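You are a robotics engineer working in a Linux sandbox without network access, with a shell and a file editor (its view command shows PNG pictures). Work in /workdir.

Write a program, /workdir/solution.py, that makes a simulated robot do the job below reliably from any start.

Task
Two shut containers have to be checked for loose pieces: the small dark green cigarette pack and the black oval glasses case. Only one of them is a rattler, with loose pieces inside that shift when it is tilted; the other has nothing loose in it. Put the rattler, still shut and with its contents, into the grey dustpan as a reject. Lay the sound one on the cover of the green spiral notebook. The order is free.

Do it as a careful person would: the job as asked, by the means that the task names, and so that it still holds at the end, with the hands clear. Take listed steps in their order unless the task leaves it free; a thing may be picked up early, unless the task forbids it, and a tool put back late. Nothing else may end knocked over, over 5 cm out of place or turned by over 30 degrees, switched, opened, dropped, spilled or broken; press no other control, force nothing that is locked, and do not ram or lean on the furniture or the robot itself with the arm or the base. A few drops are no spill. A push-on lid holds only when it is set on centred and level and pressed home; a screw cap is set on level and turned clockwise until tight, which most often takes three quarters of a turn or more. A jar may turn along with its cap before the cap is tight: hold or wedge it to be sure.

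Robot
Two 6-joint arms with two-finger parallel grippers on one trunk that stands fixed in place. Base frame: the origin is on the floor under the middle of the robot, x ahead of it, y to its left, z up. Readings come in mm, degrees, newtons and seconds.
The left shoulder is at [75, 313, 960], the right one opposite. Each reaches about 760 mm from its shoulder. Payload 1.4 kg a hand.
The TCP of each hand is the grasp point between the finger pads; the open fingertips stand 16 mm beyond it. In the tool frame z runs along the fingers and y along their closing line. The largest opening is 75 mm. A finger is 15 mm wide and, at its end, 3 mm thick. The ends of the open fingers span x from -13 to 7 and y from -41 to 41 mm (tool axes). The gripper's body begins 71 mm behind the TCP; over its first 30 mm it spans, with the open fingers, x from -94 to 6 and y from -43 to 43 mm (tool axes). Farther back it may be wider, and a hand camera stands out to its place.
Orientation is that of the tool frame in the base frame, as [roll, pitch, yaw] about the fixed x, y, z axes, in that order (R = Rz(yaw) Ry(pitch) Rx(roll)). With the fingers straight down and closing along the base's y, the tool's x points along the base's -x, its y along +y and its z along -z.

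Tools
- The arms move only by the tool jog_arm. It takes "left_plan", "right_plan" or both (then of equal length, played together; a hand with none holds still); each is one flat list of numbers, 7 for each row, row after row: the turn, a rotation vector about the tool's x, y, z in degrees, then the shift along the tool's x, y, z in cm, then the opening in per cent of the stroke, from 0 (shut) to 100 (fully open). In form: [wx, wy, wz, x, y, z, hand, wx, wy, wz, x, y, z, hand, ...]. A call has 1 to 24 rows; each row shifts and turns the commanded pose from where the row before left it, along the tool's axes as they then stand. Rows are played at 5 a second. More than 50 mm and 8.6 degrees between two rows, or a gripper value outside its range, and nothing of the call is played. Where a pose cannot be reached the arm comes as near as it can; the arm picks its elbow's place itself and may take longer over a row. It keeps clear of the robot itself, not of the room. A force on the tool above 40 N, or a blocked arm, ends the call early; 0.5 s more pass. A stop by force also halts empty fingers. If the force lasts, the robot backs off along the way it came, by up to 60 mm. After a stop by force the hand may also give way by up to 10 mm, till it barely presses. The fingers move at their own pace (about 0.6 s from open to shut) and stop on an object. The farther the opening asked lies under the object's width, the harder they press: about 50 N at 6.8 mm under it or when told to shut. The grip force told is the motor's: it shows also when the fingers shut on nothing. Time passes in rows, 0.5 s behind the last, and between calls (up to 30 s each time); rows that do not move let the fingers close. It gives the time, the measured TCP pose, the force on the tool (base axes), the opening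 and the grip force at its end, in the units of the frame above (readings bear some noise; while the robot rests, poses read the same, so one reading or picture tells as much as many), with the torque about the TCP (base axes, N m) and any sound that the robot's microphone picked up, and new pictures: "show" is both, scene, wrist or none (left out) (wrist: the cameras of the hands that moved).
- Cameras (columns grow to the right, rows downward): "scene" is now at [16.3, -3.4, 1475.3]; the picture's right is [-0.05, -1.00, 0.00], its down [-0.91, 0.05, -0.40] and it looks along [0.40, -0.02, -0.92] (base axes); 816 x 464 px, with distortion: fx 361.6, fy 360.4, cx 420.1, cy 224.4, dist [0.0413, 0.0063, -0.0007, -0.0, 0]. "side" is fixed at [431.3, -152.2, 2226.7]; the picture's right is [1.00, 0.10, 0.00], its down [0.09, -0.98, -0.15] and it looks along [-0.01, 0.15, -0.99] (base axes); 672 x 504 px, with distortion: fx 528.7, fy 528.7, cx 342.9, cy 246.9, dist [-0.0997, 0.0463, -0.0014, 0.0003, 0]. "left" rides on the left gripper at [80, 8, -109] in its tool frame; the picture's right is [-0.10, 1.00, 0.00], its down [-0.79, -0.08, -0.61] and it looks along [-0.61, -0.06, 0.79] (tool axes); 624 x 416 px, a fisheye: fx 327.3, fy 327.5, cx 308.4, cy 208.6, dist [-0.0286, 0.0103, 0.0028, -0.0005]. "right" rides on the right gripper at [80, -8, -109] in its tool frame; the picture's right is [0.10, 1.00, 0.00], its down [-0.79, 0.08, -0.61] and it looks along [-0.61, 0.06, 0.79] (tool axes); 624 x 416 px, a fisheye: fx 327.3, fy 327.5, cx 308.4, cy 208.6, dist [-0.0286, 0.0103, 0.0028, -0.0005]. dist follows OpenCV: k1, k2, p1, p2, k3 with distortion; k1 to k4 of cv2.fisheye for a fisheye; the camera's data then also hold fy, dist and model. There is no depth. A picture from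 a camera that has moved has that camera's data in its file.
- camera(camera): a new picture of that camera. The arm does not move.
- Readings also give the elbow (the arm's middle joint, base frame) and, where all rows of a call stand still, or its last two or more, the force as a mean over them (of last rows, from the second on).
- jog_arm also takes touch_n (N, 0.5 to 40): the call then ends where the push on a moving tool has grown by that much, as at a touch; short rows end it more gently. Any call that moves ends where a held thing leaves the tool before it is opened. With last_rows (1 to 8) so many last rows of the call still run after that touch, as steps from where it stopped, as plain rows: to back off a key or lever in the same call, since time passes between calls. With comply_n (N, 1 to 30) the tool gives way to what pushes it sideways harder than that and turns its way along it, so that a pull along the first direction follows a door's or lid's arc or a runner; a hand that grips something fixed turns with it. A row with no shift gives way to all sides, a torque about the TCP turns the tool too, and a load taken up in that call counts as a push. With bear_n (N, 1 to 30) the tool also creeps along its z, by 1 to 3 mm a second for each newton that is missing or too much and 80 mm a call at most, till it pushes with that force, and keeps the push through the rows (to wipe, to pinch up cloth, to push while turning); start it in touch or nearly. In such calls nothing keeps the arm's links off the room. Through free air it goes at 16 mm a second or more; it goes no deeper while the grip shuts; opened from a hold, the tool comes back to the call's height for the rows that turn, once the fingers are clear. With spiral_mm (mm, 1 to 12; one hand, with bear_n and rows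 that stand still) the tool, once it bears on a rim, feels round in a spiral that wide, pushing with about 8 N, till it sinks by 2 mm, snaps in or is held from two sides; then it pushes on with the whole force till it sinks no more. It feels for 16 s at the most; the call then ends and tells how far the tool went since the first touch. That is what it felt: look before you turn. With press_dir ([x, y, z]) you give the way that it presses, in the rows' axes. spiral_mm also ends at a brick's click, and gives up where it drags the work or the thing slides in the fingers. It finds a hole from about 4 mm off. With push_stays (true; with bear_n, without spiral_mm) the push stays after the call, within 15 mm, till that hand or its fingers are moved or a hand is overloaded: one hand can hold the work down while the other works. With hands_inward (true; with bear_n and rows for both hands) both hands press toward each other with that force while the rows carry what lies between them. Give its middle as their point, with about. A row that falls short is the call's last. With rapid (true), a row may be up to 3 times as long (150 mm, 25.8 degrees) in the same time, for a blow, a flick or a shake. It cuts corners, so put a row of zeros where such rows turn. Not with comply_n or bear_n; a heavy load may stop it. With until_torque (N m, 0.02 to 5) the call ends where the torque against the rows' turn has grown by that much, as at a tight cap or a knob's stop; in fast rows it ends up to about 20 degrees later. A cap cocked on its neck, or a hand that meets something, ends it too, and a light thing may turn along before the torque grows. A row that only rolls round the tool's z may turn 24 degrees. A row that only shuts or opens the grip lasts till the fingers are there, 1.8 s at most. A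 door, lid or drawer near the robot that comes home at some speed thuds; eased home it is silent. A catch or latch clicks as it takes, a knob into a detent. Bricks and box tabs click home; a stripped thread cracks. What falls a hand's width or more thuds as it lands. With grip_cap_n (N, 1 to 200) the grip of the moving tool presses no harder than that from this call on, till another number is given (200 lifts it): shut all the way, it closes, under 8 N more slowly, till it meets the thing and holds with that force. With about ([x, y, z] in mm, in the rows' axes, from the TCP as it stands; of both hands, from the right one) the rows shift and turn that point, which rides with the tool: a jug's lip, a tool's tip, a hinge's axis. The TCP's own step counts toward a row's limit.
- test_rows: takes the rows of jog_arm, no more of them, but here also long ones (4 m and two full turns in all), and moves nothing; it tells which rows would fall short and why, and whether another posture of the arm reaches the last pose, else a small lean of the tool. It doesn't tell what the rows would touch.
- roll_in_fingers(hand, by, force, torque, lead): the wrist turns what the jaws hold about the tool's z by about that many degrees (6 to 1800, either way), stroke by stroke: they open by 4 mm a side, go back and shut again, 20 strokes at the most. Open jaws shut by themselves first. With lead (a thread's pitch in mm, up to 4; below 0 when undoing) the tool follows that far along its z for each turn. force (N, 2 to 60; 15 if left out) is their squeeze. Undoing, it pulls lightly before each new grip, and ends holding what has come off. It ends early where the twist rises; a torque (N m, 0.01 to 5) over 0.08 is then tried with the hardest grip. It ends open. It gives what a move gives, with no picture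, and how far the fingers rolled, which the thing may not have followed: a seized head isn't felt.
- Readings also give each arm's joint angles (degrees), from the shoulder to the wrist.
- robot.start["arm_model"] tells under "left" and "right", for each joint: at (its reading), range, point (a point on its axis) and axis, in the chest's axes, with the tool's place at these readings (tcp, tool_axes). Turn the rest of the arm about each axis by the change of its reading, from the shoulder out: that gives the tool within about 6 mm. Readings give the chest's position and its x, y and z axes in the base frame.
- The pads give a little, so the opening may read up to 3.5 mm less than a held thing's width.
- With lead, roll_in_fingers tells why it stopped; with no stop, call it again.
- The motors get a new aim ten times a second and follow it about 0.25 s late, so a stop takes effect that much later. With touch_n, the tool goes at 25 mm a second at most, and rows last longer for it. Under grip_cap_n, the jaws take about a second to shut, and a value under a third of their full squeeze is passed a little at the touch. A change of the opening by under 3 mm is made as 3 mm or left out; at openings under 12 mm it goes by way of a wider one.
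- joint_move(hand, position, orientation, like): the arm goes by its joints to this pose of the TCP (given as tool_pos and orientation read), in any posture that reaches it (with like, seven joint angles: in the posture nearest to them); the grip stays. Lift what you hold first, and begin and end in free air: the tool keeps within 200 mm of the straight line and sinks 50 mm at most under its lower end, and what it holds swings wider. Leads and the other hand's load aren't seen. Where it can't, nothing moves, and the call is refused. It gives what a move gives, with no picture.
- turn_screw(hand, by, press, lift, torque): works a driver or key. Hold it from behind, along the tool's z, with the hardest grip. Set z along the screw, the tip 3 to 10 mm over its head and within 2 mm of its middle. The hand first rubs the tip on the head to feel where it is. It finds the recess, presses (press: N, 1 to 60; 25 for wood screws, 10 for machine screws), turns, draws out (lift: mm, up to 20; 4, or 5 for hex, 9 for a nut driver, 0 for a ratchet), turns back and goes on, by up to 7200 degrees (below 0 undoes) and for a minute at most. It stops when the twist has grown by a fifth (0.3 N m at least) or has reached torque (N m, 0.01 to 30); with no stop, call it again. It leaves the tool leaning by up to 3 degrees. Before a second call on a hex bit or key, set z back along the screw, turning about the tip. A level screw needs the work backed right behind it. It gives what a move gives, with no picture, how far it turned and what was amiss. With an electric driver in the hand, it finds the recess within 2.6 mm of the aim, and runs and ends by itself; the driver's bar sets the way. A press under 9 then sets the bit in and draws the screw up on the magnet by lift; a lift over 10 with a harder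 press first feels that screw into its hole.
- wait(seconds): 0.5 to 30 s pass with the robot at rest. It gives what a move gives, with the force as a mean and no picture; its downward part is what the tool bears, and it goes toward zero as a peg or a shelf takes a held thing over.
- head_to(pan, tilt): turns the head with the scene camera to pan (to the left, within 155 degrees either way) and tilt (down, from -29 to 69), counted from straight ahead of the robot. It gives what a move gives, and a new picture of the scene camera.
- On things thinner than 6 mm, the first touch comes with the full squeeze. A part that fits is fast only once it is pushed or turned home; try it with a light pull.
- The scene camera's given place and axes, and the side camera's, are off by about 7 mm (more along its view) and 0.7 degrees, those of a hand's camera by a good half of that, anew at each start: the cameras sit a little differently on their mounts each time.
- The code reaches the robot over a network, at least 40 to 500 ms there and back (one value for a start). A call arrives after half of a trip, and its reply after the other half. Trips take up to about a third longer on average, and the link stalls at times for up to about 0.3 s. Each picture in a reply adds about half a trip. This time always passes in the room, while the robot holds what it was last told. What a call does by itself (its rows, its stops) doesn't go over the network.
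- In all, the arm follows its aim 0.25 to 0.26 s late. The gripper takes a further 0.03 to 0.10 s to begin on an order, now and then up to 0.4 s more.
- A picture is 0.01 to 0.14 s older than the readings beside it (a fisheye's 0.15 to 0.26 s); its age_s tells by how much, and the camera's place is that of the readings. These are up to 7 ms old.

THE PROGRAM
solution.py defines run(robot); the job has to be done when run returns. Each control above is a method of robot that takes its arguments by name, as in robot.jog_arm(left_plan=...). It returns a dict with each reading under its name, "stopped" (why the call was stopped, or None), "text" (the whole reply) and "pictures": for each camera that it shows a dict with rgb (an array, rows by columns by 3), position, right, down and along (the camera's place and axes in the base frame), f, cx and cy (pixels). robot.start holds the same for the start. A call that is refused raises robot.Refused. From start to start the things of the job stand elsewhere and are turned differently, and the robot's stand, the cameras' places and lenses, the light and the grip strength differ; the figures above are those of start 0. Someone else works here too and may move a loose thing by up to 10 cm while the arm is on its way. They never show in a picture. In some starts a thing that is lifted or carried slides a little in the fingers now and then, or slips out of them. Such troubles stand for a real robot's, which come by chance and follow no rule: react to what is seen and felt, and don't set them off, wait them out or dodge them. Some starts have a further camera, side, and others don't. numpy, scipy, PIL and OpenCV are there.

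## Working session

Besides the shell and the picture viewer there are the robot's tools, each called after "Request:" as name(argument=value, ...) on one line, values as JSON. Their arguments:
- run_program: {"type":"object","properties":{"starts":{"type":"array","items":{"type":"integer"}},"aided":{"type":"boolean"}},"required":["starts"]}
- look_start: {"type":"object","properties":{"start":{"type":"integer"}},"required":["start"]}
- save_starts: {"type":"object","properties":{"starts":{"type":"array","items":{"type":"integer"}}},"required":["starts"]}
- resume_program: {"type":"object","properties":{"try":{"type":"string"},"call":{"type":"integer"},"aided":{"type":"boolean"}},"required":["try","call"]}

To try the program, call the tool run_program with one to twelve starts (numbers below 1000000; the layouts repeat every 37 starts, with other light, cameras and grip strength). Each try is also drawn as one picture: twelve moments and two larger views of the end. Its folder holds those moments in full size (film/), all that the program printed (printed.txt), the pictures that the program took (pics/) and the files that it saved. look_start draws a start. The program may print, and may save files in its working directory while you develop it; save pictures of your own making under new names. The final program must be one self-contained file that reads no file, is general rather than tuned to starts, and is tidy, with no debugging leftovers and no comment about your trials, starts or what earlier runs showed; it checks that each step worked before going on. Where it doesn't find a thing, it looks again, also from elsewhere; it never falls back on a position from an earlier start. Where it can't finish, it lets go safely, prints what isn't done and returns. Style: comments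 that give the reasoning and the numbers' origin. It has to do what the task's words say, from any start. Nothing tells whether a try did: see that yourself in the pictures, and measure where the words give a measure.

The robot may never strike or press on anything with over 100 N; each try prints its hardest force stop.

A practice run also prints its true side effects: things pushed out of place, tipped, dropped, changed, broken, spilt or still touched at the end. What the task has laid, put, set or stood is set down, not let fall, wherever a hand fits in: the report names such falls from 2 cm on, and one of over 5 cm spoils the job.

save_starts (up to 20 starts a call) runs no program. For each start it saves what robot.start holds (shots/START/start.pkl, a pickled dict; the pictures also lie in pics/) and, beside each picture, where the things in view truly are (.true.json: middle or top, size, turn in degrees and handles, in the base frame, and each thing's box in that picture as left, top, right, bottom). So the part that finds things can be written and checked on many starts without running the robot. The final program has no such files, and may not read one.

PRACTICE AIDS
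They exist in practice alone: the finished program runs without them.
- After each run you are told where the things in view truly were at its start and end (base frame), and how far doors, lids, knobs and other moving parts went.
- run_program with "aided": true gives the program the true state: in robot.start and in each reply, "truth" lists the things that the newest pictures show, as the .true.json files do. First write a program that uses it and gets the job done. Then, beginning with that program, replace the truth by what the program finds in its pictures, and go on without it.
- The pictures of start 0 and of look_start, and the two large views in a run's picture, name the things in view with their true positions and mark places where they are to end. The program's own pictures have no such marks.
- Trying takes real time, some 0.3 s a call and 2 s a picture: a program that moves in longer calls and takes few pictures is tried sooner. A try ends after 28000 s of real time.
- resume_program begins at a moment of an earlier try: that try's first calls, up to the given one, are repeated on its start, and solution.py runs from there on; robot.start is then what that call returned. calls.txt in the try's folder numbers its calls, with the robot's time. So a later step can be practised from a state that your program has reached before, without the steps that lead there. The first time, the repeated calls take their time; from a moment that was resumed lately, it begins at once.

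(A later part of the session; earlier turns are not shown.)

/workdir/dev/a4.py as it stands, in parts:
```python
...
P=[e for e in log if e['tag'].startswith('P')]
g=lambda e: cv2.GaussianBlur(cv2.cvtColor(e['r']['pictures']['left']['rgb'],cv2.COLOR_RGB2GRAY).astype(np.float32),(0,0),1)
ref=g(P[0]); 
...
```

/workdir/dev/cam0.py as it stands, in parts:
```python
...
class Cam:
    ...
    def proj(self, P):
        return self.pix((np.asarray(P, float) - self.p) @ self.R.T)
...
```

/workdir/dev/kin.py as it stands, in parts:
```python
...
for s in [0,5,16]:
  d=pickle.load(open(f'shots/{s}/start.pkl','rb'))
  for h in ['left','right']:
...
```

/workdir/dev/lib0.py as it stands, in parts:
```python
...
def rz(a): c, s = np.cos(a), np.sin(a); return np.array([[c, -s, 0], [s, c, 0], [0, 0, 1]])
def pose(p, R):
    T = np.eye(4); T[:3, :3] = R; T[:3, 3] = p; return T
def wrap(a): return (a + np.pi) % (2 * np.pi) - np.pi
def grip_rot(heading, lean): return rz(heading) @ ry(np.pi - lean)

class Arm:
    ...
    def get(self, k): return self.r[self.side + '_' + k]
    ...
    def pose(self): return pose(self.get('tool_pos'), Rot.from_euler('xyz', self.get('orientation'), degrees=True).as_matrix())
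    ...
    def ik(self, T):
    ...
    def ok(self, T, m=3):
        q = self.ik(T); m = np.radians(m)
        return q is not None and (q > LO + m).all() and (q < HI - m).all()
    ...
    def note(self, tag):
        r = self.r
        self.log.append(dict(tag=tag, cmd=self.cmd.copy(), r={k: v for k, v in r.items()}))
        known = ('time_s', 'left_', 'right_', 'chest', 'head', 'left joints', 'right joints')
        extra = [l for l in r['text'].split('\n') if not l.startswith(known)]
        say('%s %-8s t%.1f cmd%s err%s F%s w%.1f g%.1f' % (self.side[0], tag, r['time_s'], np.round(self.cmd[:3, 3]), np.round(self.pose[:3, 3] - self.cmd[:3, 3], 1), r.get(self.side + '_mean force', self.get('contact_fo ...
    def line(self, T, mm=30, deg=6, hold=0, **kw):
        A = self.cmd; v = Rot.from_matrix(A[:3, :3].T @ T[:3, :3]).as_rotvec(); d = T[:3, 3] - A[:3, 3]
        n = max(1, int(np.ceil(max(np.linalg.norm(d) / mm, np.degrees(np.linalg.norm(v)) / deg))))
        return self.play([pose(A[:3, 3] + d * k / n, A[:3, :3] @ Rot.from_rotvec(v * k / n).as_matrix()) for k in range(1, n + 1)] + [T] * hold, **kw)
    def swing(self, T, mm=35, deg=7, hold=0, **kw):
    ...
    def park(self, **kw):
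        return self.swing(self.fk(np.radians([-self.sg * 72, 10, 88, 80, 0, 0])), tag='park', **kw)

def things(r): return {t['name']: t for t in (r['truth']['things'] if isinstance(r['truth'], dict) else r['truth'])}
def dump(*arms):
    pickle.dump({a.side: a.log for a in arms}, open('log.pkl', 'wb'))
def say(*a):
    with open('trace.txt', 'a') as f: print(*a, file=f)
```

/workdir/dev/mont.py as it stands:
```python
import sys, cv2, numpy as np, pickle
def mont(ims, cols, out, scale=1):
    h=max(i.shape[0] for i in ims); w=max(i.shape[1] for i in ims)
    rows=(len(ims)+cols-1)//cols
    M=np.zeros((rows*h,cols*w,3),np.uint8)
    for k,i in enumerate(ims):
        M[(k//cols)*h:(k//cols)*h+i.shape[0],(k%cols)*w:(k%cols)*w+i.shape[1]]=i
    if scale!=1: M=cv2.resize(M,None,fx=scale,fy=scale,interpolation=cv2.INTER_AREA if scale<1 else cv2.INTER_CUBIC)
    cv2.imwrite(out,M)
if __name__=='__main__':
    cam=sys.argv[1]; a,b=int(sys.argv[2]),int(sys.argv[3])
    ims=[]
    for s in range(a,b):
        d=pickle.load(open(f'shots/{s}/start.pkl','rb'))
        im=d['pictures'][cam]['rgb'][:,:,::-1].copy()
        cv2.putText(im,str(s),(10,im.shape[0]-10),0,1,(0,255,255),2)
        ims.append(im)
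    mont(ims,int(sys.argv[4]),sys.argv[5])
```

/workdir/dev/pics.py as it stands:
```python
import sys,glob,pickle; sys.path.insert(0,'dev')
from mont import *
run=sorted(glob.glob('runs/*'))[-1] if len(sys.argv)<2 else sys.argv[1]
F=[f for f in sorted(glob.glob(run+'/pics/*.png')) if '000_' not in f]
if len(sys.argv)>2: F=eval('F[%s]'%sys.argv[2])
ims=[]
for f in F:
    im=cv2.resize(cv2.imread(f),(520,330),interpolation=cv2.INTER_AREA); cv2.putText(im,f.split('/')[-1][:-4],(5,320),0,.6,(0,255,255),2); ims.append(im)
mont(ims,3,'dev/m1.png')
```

View /workdir/runs/022_start12/film.png

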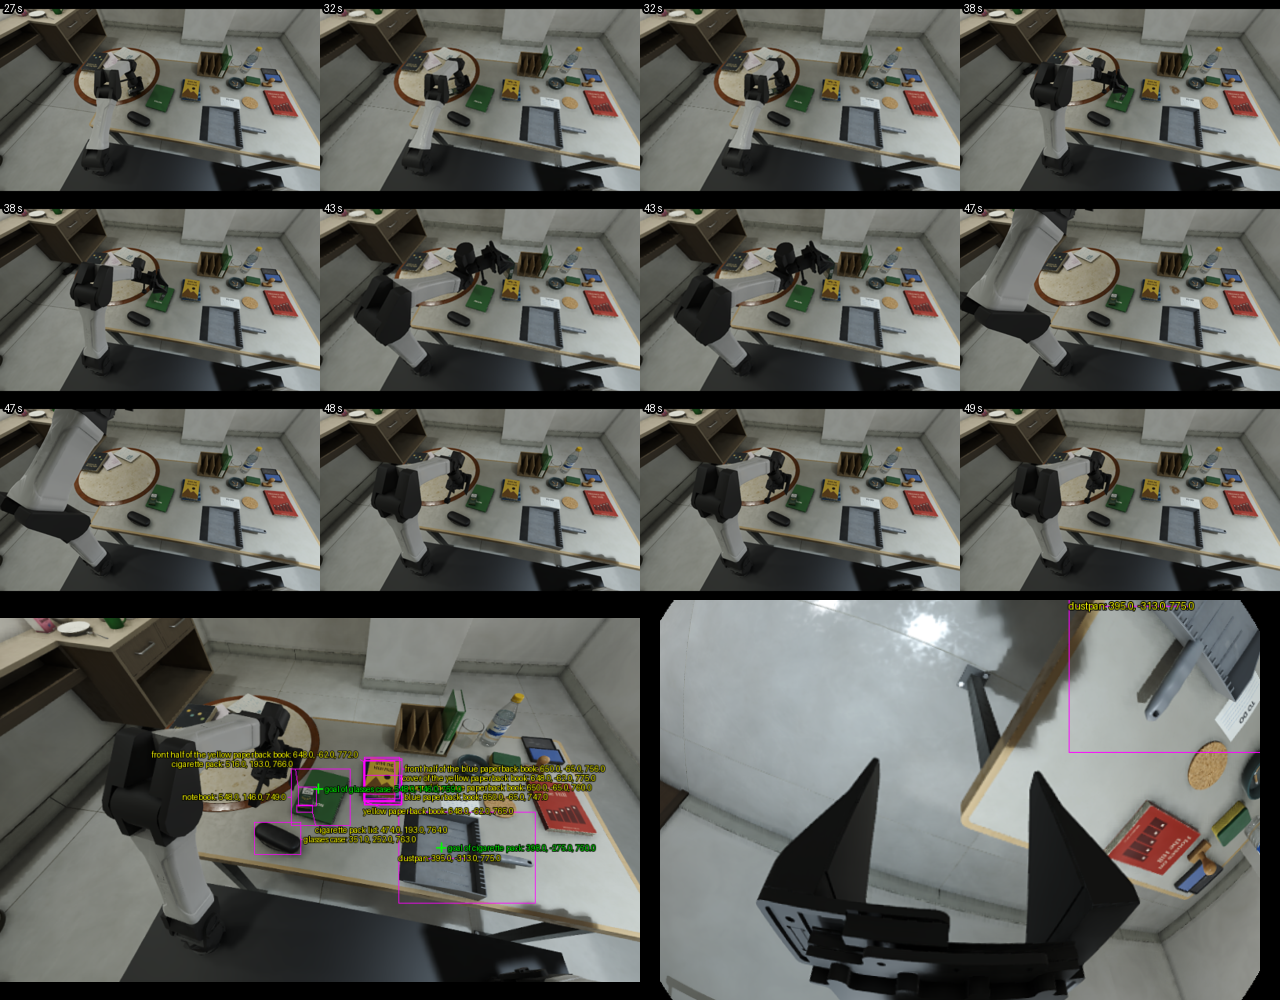

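```bash
cd /workdir; cat runs/022_start12/trace.txt | cut -c1-200; ls runs/022_start12/film runs/022_start12/pics; grep -r "fall\|dropped" runs/*/printed.txt | head
```

```text
l          t35.6 cmd[480. 300. 880.] err[ 0.8  0.5 -5.4] F[4.5, 0.2, -1.1] w45.6 g57.0 
l hang     t37.6 cmd[480. 100. 930.] err[2.6 1.3 3.1] F[3.7, 1.0, 0.8] w45.6 g56.8 
l          t39.0 cmd[480. 160. 900.] err[-1.1 -1.5 -0.5] F[-9.6, 2.6, -1.5] w45.6 g56.4 
l flick    t40.3 cmd[ 480.    0. 1150.] err[ 3.2  4.6 -5.9] F[5.5, -2.1, 1.2] w45.6 g57.6 
l          t41.8 cmd[480. 160. 900.] err[-3.7 -0.4 -2.4] F[-2.4, 0.1, -0.4] w45.6 g56.7 
l flick    t43.2 cmd[ 480.    0. 1150.] err[ 2.2  0.1 -4.5] F[0.1, 1.0, 0.5] w45.6 g56.4 
l          t44.6 cmd[ 520.  200. 1480.] err[-6.3 -2.5  0.6] F[-5.5, 2.0, -7.2] w45.6 g56.0 
l drop     t46.6 cmd[ 520.  200. 1480.] err[-3.6 -1.5 -3.5] F[-2.66, 0.83, -4.43] w74.5 g0.1  heard: thud
l          t48.4 cmd[450. 250. 900.] err[ 4.5 -0.9  7.5] F[4.4, -1.1, 1.5] w74.5 g0.1 
runs/022_start12/film:
00_27s.png
01_32s.png
02_32s.png
03_38s.png
04_38s.png
05_43s.png
06_43s.png
07_47s.png
08_47s.png
09_48s.png
10_48s.png
11_49s.png

runs/022_start12/pics:
029_left.json
029_left.png
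029_scene.json
029_scene.png
031_left.json
031_left.png
033_left.json
033_left.png
036_scene.json
036_scene.png
037_left.json
037_left.png
037_scene.json
037_scene.png
runs/003_start0/printed.txt:left hand would fall short: row 1 (row 1: joint 4 at its end (1 is at the shoulder); short by 325.0 mm and 0.0 degrees; no clear posture reaches the last pose from here)
```

```bash
cd /workdir; cat > dev/e13.py <<'EOF'
def run(robot):
    L = Arm(robot, 'left'); Rr = Arm(robot, 'right'); t0 = time.time()
    try:
        L.grip = 0
        L.cmd = pose([580, 312, 859], grip_rot(np.radians(-65), np.radians(10)))
        L.line(pose([480, 300, 880], grip_rot(np.radians(-30), np.radians(20))))
        L.swing(pose([450, 100, 960], grip_rot(0, 0)), deg=14, mm=70, rapid=True, show='both', tag='hold')
        c = np.array(things(L.r)['cigarette pack']['centre']); say(c)
        Rr.grip = 0
        R = grip_rot(np.radians(85), np.radians(88))
        p = c + [-12, 0, 30]
        Rr.swing(pose(p + [0, -110, 0], R), deg=14, mm=70, rapid=True)
        Rr.line(pose(p + [0, 5, 0], R), show='both')
        Rr.line(pose(p + [0, 5, -50], R), mm=15, show='both')
        Rr.line(pose(p + [25, 5, -75], R), mm=15)
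        Rr.line(pose(p + [70, 5, -75], R), mm=15, show='both')
        say(Rr.r['truth'])
        robot.camera(camera='left')
        Rr.line(pose(p + [50, -120, -75], R), show='both')
        robot.camera(camera='left')
        L.swing(pose([450, 200, 1000], grip_rot(0, np.radians(60))), deg=14, mm=70, rapid=True, show='both', tag='tilt')
        say(L.r['truth'])
        print('real s', time.time() - t0)
    finally:
        dump(L, Rr)
EOF
cat dev/lib0.py dev/e13.py > solution.py
python -c "
import sys; sys.path.insert(0,'dev')
from lib0 import *
class R: start=pickle.load(open('shots/12/start.pkl','rb'))
L=Arm(R,'left'); Rr=Arm(R,'right')
R=grip_rot(np.radians(85), np.radians(88)); p=np.array([390,100,990])
for A,T in [(L,pose([450, 100, 960], grip_rot(0, 0))),(Rr,pose(p+[0,-110,0],R)),(Rr,pose(p,R)),(Rr,pose(p+[70,5,-75],R))]:
    q=A.ik(T); print(A.ok(T), None if q is None else np.degrees(q).round())
"
```

```text
False None
True [ 22.  13. 133. -52. -63.  -4.]
True [ 37.  23. 120. -50. -48.  -2.]
True [ 32.  44. 105. -56. -53.  -3.]
```

Request:
resume_program(try="021_start12", call=20, aided=true)

```text
start 12: the program crashed; ended at 36 s after 1 calls; force stops 0; side effects: cigarette pack lid is still touched; picture: runs/023_start12/film.png
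truly, at the start (base frame, mm): cigarette pack middle [560.0, 356.0, 753.0], turned -155.0 degrees; dustpan middle [395.0, -313.0, 775.0], turned 85.0 degrees; glasses case middle [351.0, 252.0, 763.0], turned -106.0 degrees; notebook middle [548.0, 146.0, 749.0], turned 81.0 degrees; cover of the yellow paperback book middle [648.0, -62.0, 775.0], turned to -0.0 degrees (shut 0.0, open 180.0); front half of the yellow paperback book middle [648.0, -62.0, 772.0], turned to -0.0 degrees (shut 0.0, open 180.0); yellow paperback book middle [648.0, -62.0, 765.0], turned -94.0 degrees; cover of the blue paperback book middle [650.0, -65.0, 760.0], turned to -0.0 degrees (shut 0.0, open 180.0)
truly, at the end (base frame, mm): cigarette pack middle [438.0, 321.0, 859.0], turned -117.0 degrees; dustpan middle [395.0, -313.0, 775.0], turned 85.0 degrees; glasses case middle [351.0, 252.0, 763.0], turned -106.0 degrees; notebook middle [548.0, 146.0, 749.0], turned 81.0 degrees; cigarette pack lid middle [474.0, 302.0, 867.0], turned to 0.9 degrees (shut 0.0, open 150.0); cover of the yellow paperback book middle [648.0, -62.0, 775.0], turned to -0.0 degrees (shut 0.0, open 180.0); front half of the yellow paperback book middle [648.0, -62.0, 772.0], turned to -0.0 degrees (shut 0.0, open 180.0); yellow paperback book middle [648.0, -62.0, 765.0], turned -94.0 degrees; cover of the blue paperback book middle [650.0, -65.0, 760.0], turned to -0.0 degrees (shut 0.0, open 180.0); front half of the blue paperback book middle [650.0, -65.0, 756.0], turned to -0.0 degrees (shut 0.0, open 180.0); blue paperback book middle [650.0, -65.0, 747.0], turned -86.0 degrees
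truly, parts that move: cover of the yellow paperback book turns from 0 (shut) to 180 (open) degrees: -0 at the start, -0 to -0 on the way, -0 at the end; front half of the yellow paperback book turns from 0 (shut) to 180 (open) degrees: -0 at the start, -0 to -0 on the way, -0 at the end; cover of the blue paperback book turns from 0 (shut) to 180 (open) degrees: -0 at the start, -0 to -0 on the way, -0 at the end; cigarette pack lid turns from 0 (shut) to 150 (open) degrees: -0 at the start, -0 to 1 on the way, 0.9 at the end; front half of the blue paperback book turns from 0 (shut) to 180 (open) degrees: -0 at the start, -0 to -0 on the way, -0 at the end
Traceback (most recent call last):
  File "solution.py", line 109, in run
    L.swing(pose([450, 100, 960], grip_rot(0, 0)), deg=14, mm=70, rapid=True, show='both', tag='hold')
    ~~~~~~~^^^^^^^^^^^^^^^^^^^^^^^^^^^^^^^^^^^^^^^^^^^^^^^^^^^^^^^^^^^^^^^^^^^^^^^^^^^^^^^^^^^^^^^^^^^
  File "solution.py", line 83, in swing
    assert b is not None, T
           ^^^^^^^^^^^^^
AssertionError: [[-1.0000000e+00  0.0000000e+00  1.2246468e-16  4.5000000e+02]
 [ 0.0000000e+00  1.0000000e+00  0.0000000e+00  1.0000000e+02]
 [-1.2246468e-16  0.0000000e+00 -1.0000000e+00  9.6000000e+02]
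 [ 0.0000000e+00  0.0000000e+00  0.0000000e+00  1.0000000e+00]]
```

```bash
cd /workdir; sed -i 's/pose(\[450, 100, 960\], grip_rot(0, 0))/pose([410, 130, 940], grip_rot(0, np.radians(8)))/' dev/e13.py; cat dev/lib0.py dev/e13.py > solution.py
python -c "
import sys; sys.path.insert(0,'dev')
from lib0 import *
class R: start=pickle.load(open('shots/12/start.pkl','rb'))
L=Arm(R,'left'); Rr=Arm(R,'right')
R=grip_rot(np.radians(85), np.radians(88)); p=np.array([350,130,955])
for A,T in [(L,pose([410, 130, 940], grip_rot(0, .14))),(Rr,pose(p+[0,-110,0],R)),(Rr,pose(p,R)),(Rr,pose(p+[70,5,-75],R)),(L,pose([450, 200, 1000], grip_rot(0, np.radians(60))))]:
    q=A.ik(T); print(A.ok(T), None if q is None else np.degrees(q).round())
"
```

```text
True [-25.  28.  77.  67.  -3. -24.]
True [ 30.  16. 141. -64. -55.  -3.]
True [ 44.  27. 125. -59. -41.  -2.]
True [ 38.  48. 110. -65. -47.  -2.]
True [-20.  -9. 127.   4. -18. -11.]
```

Request:
resume_program(try="021_start12", call=20, aided=true)

```text
start 12: the program ran to its end; ended at 49 s after 11 calls; force stops 0; side effects: cigarette pack lid is still touched; picture: runs/024_start12/film.png
truly, at the start (base frame, mm): cigarette pack middle [560.0, 356.0, 753.0], turned -155.0 degrees; dustpan middle [395.0, -313.0, 775.0], turned 85.0 degrees; glasses case middle [351.0, 252.0, 763.0], turned -106.0 degrees; notebook middle [548.0, 146.0, 749.0], turned 81.0 degrees; cover of the yellow paperback book middle [648.0, -62.0, 775.0], turned to -0.0 degrees (shut 0.0, open 180.0); front half of the yellow paperback book middle [648.0, -62.0, 772.0], turned to -0.0 degrees (shut 0.0, open 180.0); yellow paperback book middle [648.0, -62.0, 765.0], turned -94.0 degrees; cover of the blue paperback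 book middle [650.0, -65.0, 760.0], turned to -0.0 degrees (shut 0.0, open 180.0)
truly, at the end (base frame, mm): cigarette pack middle [459.0, 197.0, 930.0], turned -89.0 degrees; dustpan middle [395.0, -313.0, 775.0], turned 85.0 degrees; glasses case middle [351.0, 252.0, 763.0], turned -106.0 degrees; notebook middle [548.0, 146.0, 749.0], turned 81.0 degrees; cigarette pack lid middle [452.0, 197.0, 981.0], turned to 59.3 degrees (shut 0.0, open 150.0); cigarette middle [453.0, 194.0, 933.0], turned -90.0 degrees; cigarette middle [453.0, 201.0, 933.0], turned -90.0 degrees; cigarette middle [453.0, 186.0, 933.0], turned -89.0 degrees; cigarette middle [453.0, 209.0, 932.0], turned -89.0 degrees; cigarette middle [453.0, 179.0, 933.0], turned -89.0 degrees; cover of the yellow paperback book middle [648.0, -62.0, 775.0], turned to -0.0 degrees (shut 0.0, open 180.0); front half of the yellow paperback book middle [648.0, -62.0, 772.0], turned to -0.0 degrees (shut 0.0, open 180.0); yellow paperback book middle [648.0, -62.0, 765.0], turned -94.0 degrees; cover of the blue paperback book middle [650.0, -65.0, 760.0], turned to -0.0 degrees (shut 0.0, open 180.0); front half of the blue paperback book middle [650.0, -65.0, 756.0], turned to -0.0 degrees (shut 0.0, open 180.0); blue paperback book middle [650.0, -65.0, 747.0], turned -86.0 degrees
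truly, parts that move: cover of the yellow paperback book turns from 0 (shut) to 180 (open) degrees: -0 at the start, -0 to -0 on the way, -0 at the end; front half of the yellow paperback book turns from 0 (shut) to 180 (open) degrees: -0 at the start, -0 to -0 on the way, -0 at the end; cover of the blue paperback book turns from 0 (shut) to 180 (open) degrees: -0 at the start, -0 to -0 on the way, -0 at the end; cigarette pack lid turns from 0 (shut) to 150 (open) degrees: -0 at the start, -0 to 150 on the way, 59.3 at the end; front half of the blue paperback book turns from 0 (shut) to 180 (open) degrees: -0 at the start, -0 to -0 on the way, -0 at the end
real s 52.537402868270874
```

```bash
cd /workdir; python dev/pics.py; cat runs/024_start12/trace.txt | cut -c1-1800 | grep -v "^\[{" ; grep "^\[{" runs/024_start12/trace.txt | tail -1 | sed 's/}, {/\n/g' | grep -i cig
```

```text
l          t35.6 cmd[480. 300. 880.] err[ 0.8  0.5 -5.4] F[4.5, 0.2, -1.1] w45.6 g57.0 
l hold     t36.9 cmd[410. 130. 940.] err[-1.3 -5.  -2.1] F[-1.8, 0.3, -1.0] w45.6 g56.8 
[360. 126. 933.]
r          t40.4 cmd[348.  16. 963.] err[ 0.8 -0.6  1.5] F[2.1, 0.0, -0.6] w0.0 g40.1 
r          t41.8 cmd[348. 131. 963.] err[  1.5  -9.6 -13. ] F[-4.6, -10.2, 2.3] w0.0 g40.4 
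r          t43.2 cmd[348. 131. 913.] err[ 3.9 -3.3  0.5] F[-0.5, -2.5, 2.6] w0.0 g40.2 
r          t44.5 cmd[373. 131. 888.] err[-3.5 -1.  -2.5] F[-4.8, -3.3, 3.6] w0.0 g40.2 
r          t45.7 cmd[418. 131. 888.] err[-16.3  -0.2  -9.6] F[-9.1, -5.1, 3.3] w0.0 g40.2 
r          t47.6 cmd[398.   6. 888.] err[ 1.1  0.7 -5.9] F[2.3, 2.2, -4.8] w0.0 g40.4 
l tilt     t49.2 cmd[ 450.  200. 1000.] err[ 0.5 -4.1 -2.1] F[0.9, -1.6, 0.7] w45.6 g56.1 
[{'name': 'cigarette pack', 'centre': [459.0, 197.0, 930.0], 'size': [46.0, 76.0, 21.0], 'yaw': -89.0, 'tilt': 106, 'foot_top_z': [890.0, 970.0]
'name': 'cigarette pack lid', 'centre': [452.0, 197.0, 981.0], 'handles': [[441.0, 197.0, 981.0]], 'moves': 'turns', 'axis': [-0.01, 1.0, -0.01], 'pivot': [459.0, 197.0, 969.0], 'now': 59.3, 'shut_open': [0.0, 150.0]
'name': 'cigarette', 'centre': [453.0, 194.0, 933.0], 'size': [7.0, 83.0, 8.0], 'yaw': -90.0, 'tilt': 105, 'foot_top_z': [892.0, 974.0]
'name': 'cigarette', 'centre': [453.0, 201.0, 933.0], 'size': [7.0, 83.0, 8.0], 'yaw': -90.0, 'tilt': 105, 'foot_top_z': [891.0, 974.0]
'name': 'cigarette', 'centre': [453.0, 186.0, 933.0], 'size': [7.0, 83.0, 8.0], 'yaw': -89.0, 'tilt': 105, 'foot_top_z': [892.0, 974.0]
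'name': 'cigarette', 'centre': [453.0, 209.0, 932.0], 'size': [7.0, 83.0, 8.0], 'yaw': -89.0, 'tilt': 106, 'foot_top_z': [891.0, 973.0]
'name': 'cigarette', 'centre': [453.0, 179.0, 933.0], 'size': [7.0, 83.0, 8.0], 'yaw': -89.0, 'tilt': 106, 'foot_top_z': [892.0, 974.0]
```

View /workdir/dev/m1.png

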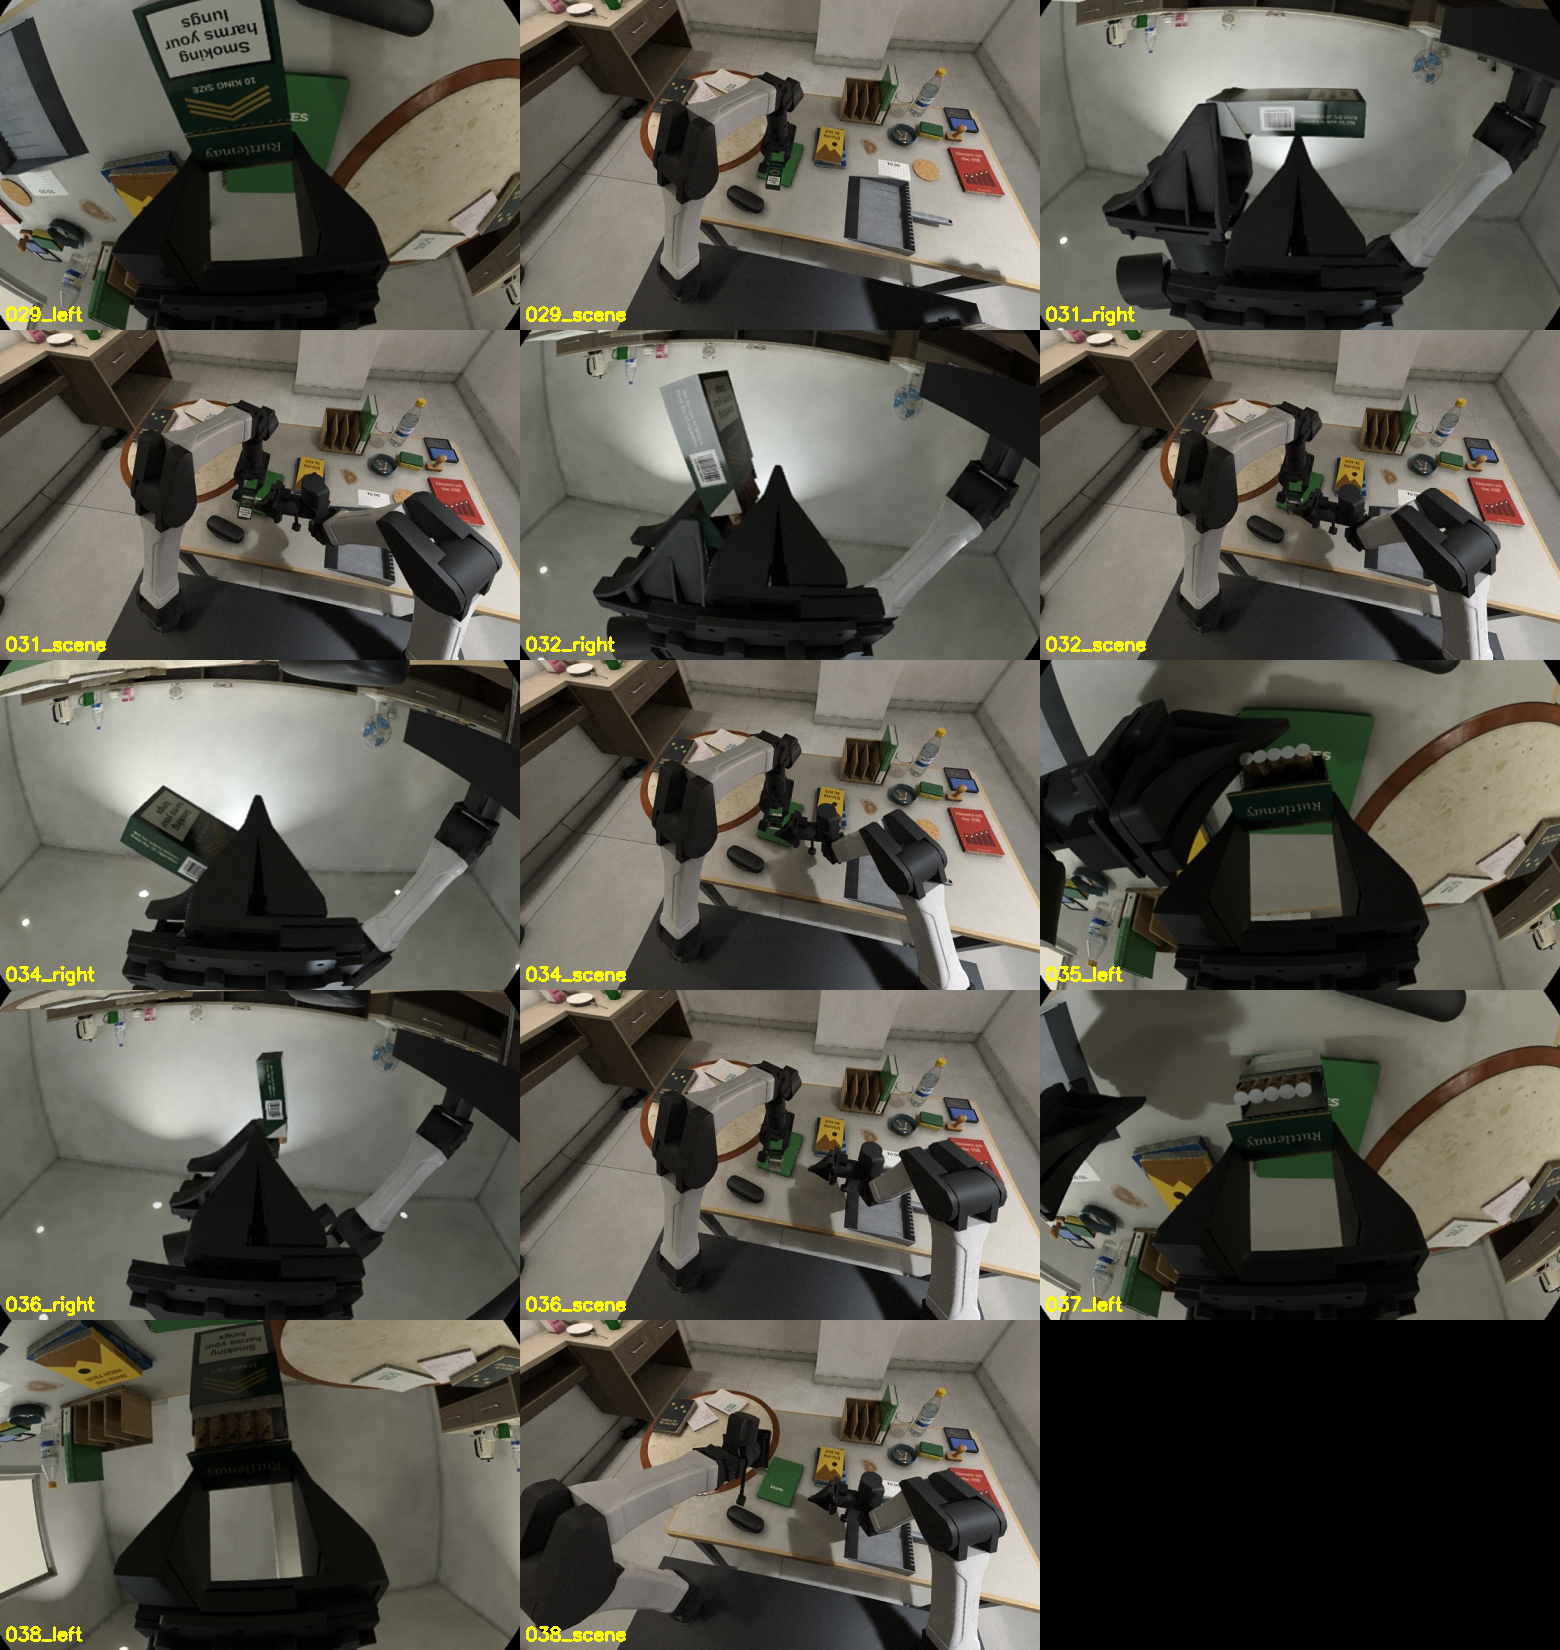

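```bash
cd /workdir
cat > dev/ortho_all.py <<'EOF'
import sys,pickle,json; sys.path.insert(0,'dev')
from cam0 import *; from mont import mont
ims=[]
X=np.arange(1050,100,-4.); Y=np.arange(850,-750,-4.)
P=np.stack([*np.meshgrid(X,Y,indexing='ij'),np.full((len(X),len(Y)),743.)],-1)
for s in range(int(sys.argv[1]),int(sys.argv[2])):
    d=pickle.load(open(f'shots/{s}/start.pkl','rb'))['pictures']
    c=Cam(d.get('side',d['scene'])); uv=c.proj(P).astype(np.float32)
    im=cv2.remap(c.rgb[:,:,::-1],uv[...,0],uv[...,1],cv2.INTER_LINEAR).copy()
    for y in(300,-300):
        cv2.circle(im,(int((850-y)/4),int((1050-60)/4)),int(540/4),(0,0,255),1)
    cv2.putText(im,str(s),(5,20),0,.7,(0,255,255),2); ims.append(im)
mont(ims,4,'dev/m1.png')
EOF
python dev/ortho_all.py 0 20
```

```text
(no output)
```

View /workdir/dev/m1.png

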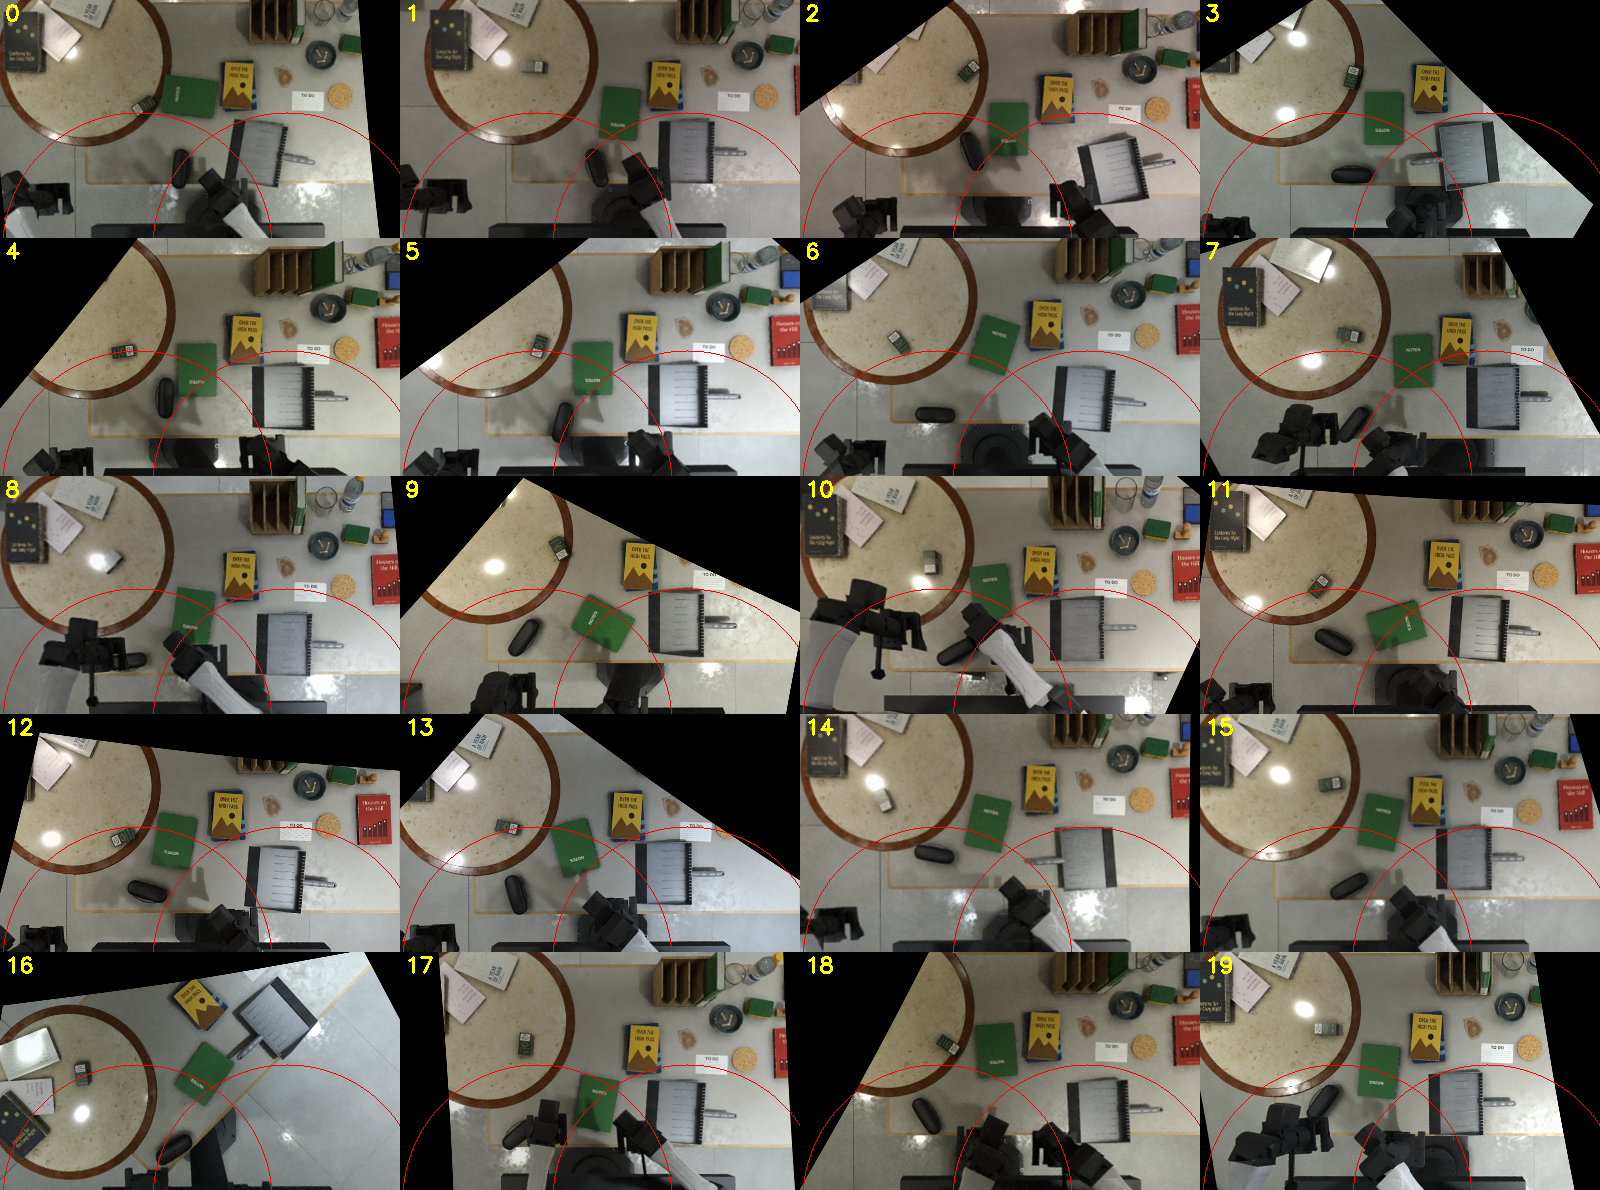

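```bash
cd /workdir; cat > dev/e14.py <<'EOF'
def pull_in(A, T, m=5):
    T = T.copy()
    for _ in range(80):
        q = A.ik(T)
        if q is not None and q[2] > np.radians(35): return T
        d = T[:3, 3] - A.root; d[2] = 0; T[:3, 3] -= 5 * d / np.linalg.norm(d)
def fine(A, T):
    q = A.ik(T); return A.ok(T, 5) and q[2] > np.radians(33)
def back(T, d): return pose(T[:3, 3] - d * T[:3, 2], T[:3, :3])
def grasp(A, p, axis, leans):
    az = np.arctan2(*(p - A.root)[1::-1])
    for l in leans:
        for h in sorted([axis, axis + np.pi], key=lambda h: abs(wrap(h - az))):
            T = pose(p, grip_rot(h, np.radians(l)))
            if fine(A, T) and fine(A, back(T, 70)): return T, h
    return None, az
def run(robot):
    L, R = Arm(robot, 'left'), Arm(robot, 'right')
    go = dict(mm=70, deg=14, rapid=True)
    try:
        L.park(**go); R.park(**go)
        L.r = robot.head_to(pan=5, tilt=55); L.note('survey'); T = things(L.r)
        c = T['glasses case']; p = np.array(c['centre'], float)
        G, h = grasp(L, p, np.radians(c['yaw']), [30, 20, 10, 0])
        V = pull_in(L, pose(p + [-30 * np.cos(h), -30 * np.sin(h), 105], grip_rot(h, 0)))
        L.swing(V, hold=1, show='both', tag='case1', **go)
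        L.swing(back(G, 65), hold=1, show='wrist', tag='case2')
        L.swing(back(G, 130), **go)
        n = np.array(T['notebook']['centre'], float); az = np.arctan2(*(n - L.root)[1::-1])
        L.swing(pull_in(L, pose(n + [0, 0, 110], grip_rot(az, np.radians(25)))), hold=1, show='both', tag='book', **go)
        c = T['cigarette pack']; a = np.radians(c['yaw'] + 90); p = np.array(c['centre'], float) + 6 * np.array([np.cos(a), np.sin(a), 1])
        G, h = grasp(L, p, a, [0, 10, 20, 30])
        V = pull_in(L, pose(p + [-30 * np.cos(h), -30 * np.sin(h), 105], grip_rot(h, 0 if G is not None else .2)))
        L.swing(V, hold=1, show='both', tag='pack1', **go)
        if G is not None:
            L.swing(back(G, 55), hold=1, show='wrist', tag='pack2')
        else:
            L.grip = 0
            for l in range(10, 66, 2):
                Rm = grip_rot(h, np.radians(l)) @ rz(np.pi / 2 * (1 if p[1] > 330 else -1))
                D = pose(p + [0, 0, 50] - Rm @ [-3, 0, 16], Rm)
                if fine(L, D): break
            L.swing(pull_in(L, D), hold=1, show='both', tag='drag', **go)
        L.swing(back(L.cmd, 80), **go)
        d = T['dustpan']; a = np.radians(d['yaw']); p = np.array(d['centre'], float) + [45 * np.cos(a), 45 * np.sin(a), 110]
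        az = np.arctan2(*(p - R.root)[1::-1])
        R.swing(pull_in(R, pose(p, grip_rot(az, 0))), hold=1, show='both', tag='pan', **go)
    finally:
        dump(L, R)
EOF
cat dev/lib0.py dev/e14.py > solution.py
cat > dev/fake.py <<'EOF'
# kinematic stand-in for the robot: only checks that a program's rows are legal
import sys,pickle,json,glob; sys.path.insert(0,'dev')
import numpy as np
from scipy.spatial.transform import Rotation as Rot
class Fake:
    def __init__(s,n):
        s.start=pickle.load(open(f'shots/{n}/start.pkl','rb')); t={}
        for f in glob.glob(f'shots/{n}/pics/*.true.json'):
            for x in json.load(open(f))['things']: t[x['name']]=x
        s.start['truth']=list(t.values()); s.rows=0
    def jog_arm(s,left_plan=None,right_plan=None,rapid=False,**k):
        for p in (left_plan,right_plan):
            if p:
                a=np.array(p).reshape(-1,7); f=3 if rapid else 1; s.rows+=len(a)+2.5
                assert len(a)<=24 and np.linalg.norm(a[:,:3],axis=1).max()<=8.6*f and np.linalg.norm(a[:,3:6],axis=1).max()<=5*f
        return s.start
    def head_to(s,**k): return s.start
if __name__=='__main__':
    import runpy,os
    m=runpy.run_path('solution.py')
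    for n in range(37):
        r=Fake(n)
        try: m['run'](r); print(n,round(r.rows/5),end='; ')
        except Exception as e: print(n,repr(e)[:80])
    for f in('log.pkl','trace.txt'):
        if os.path.exists(f): os.remove(f)
EOF
python dev/fake.py
```

```text
0 17; 1 18; 2 17; 3 18; 4 17; 5 17; 6 18; 7 18; 8 18; 9 18; 10 18; 11 17; 12 18; 13 18; 14 18; 15 18; 16 19; 17 19; 18 17; 19 18; 20 18; 21 19; 22 18; 23 17; 24 17; 25 18; 26 17; 27 18; 28 19; 29 18; 30 18; 31 18; 32 17; 33 19; 34 18; 35 18; 36 18; 
```

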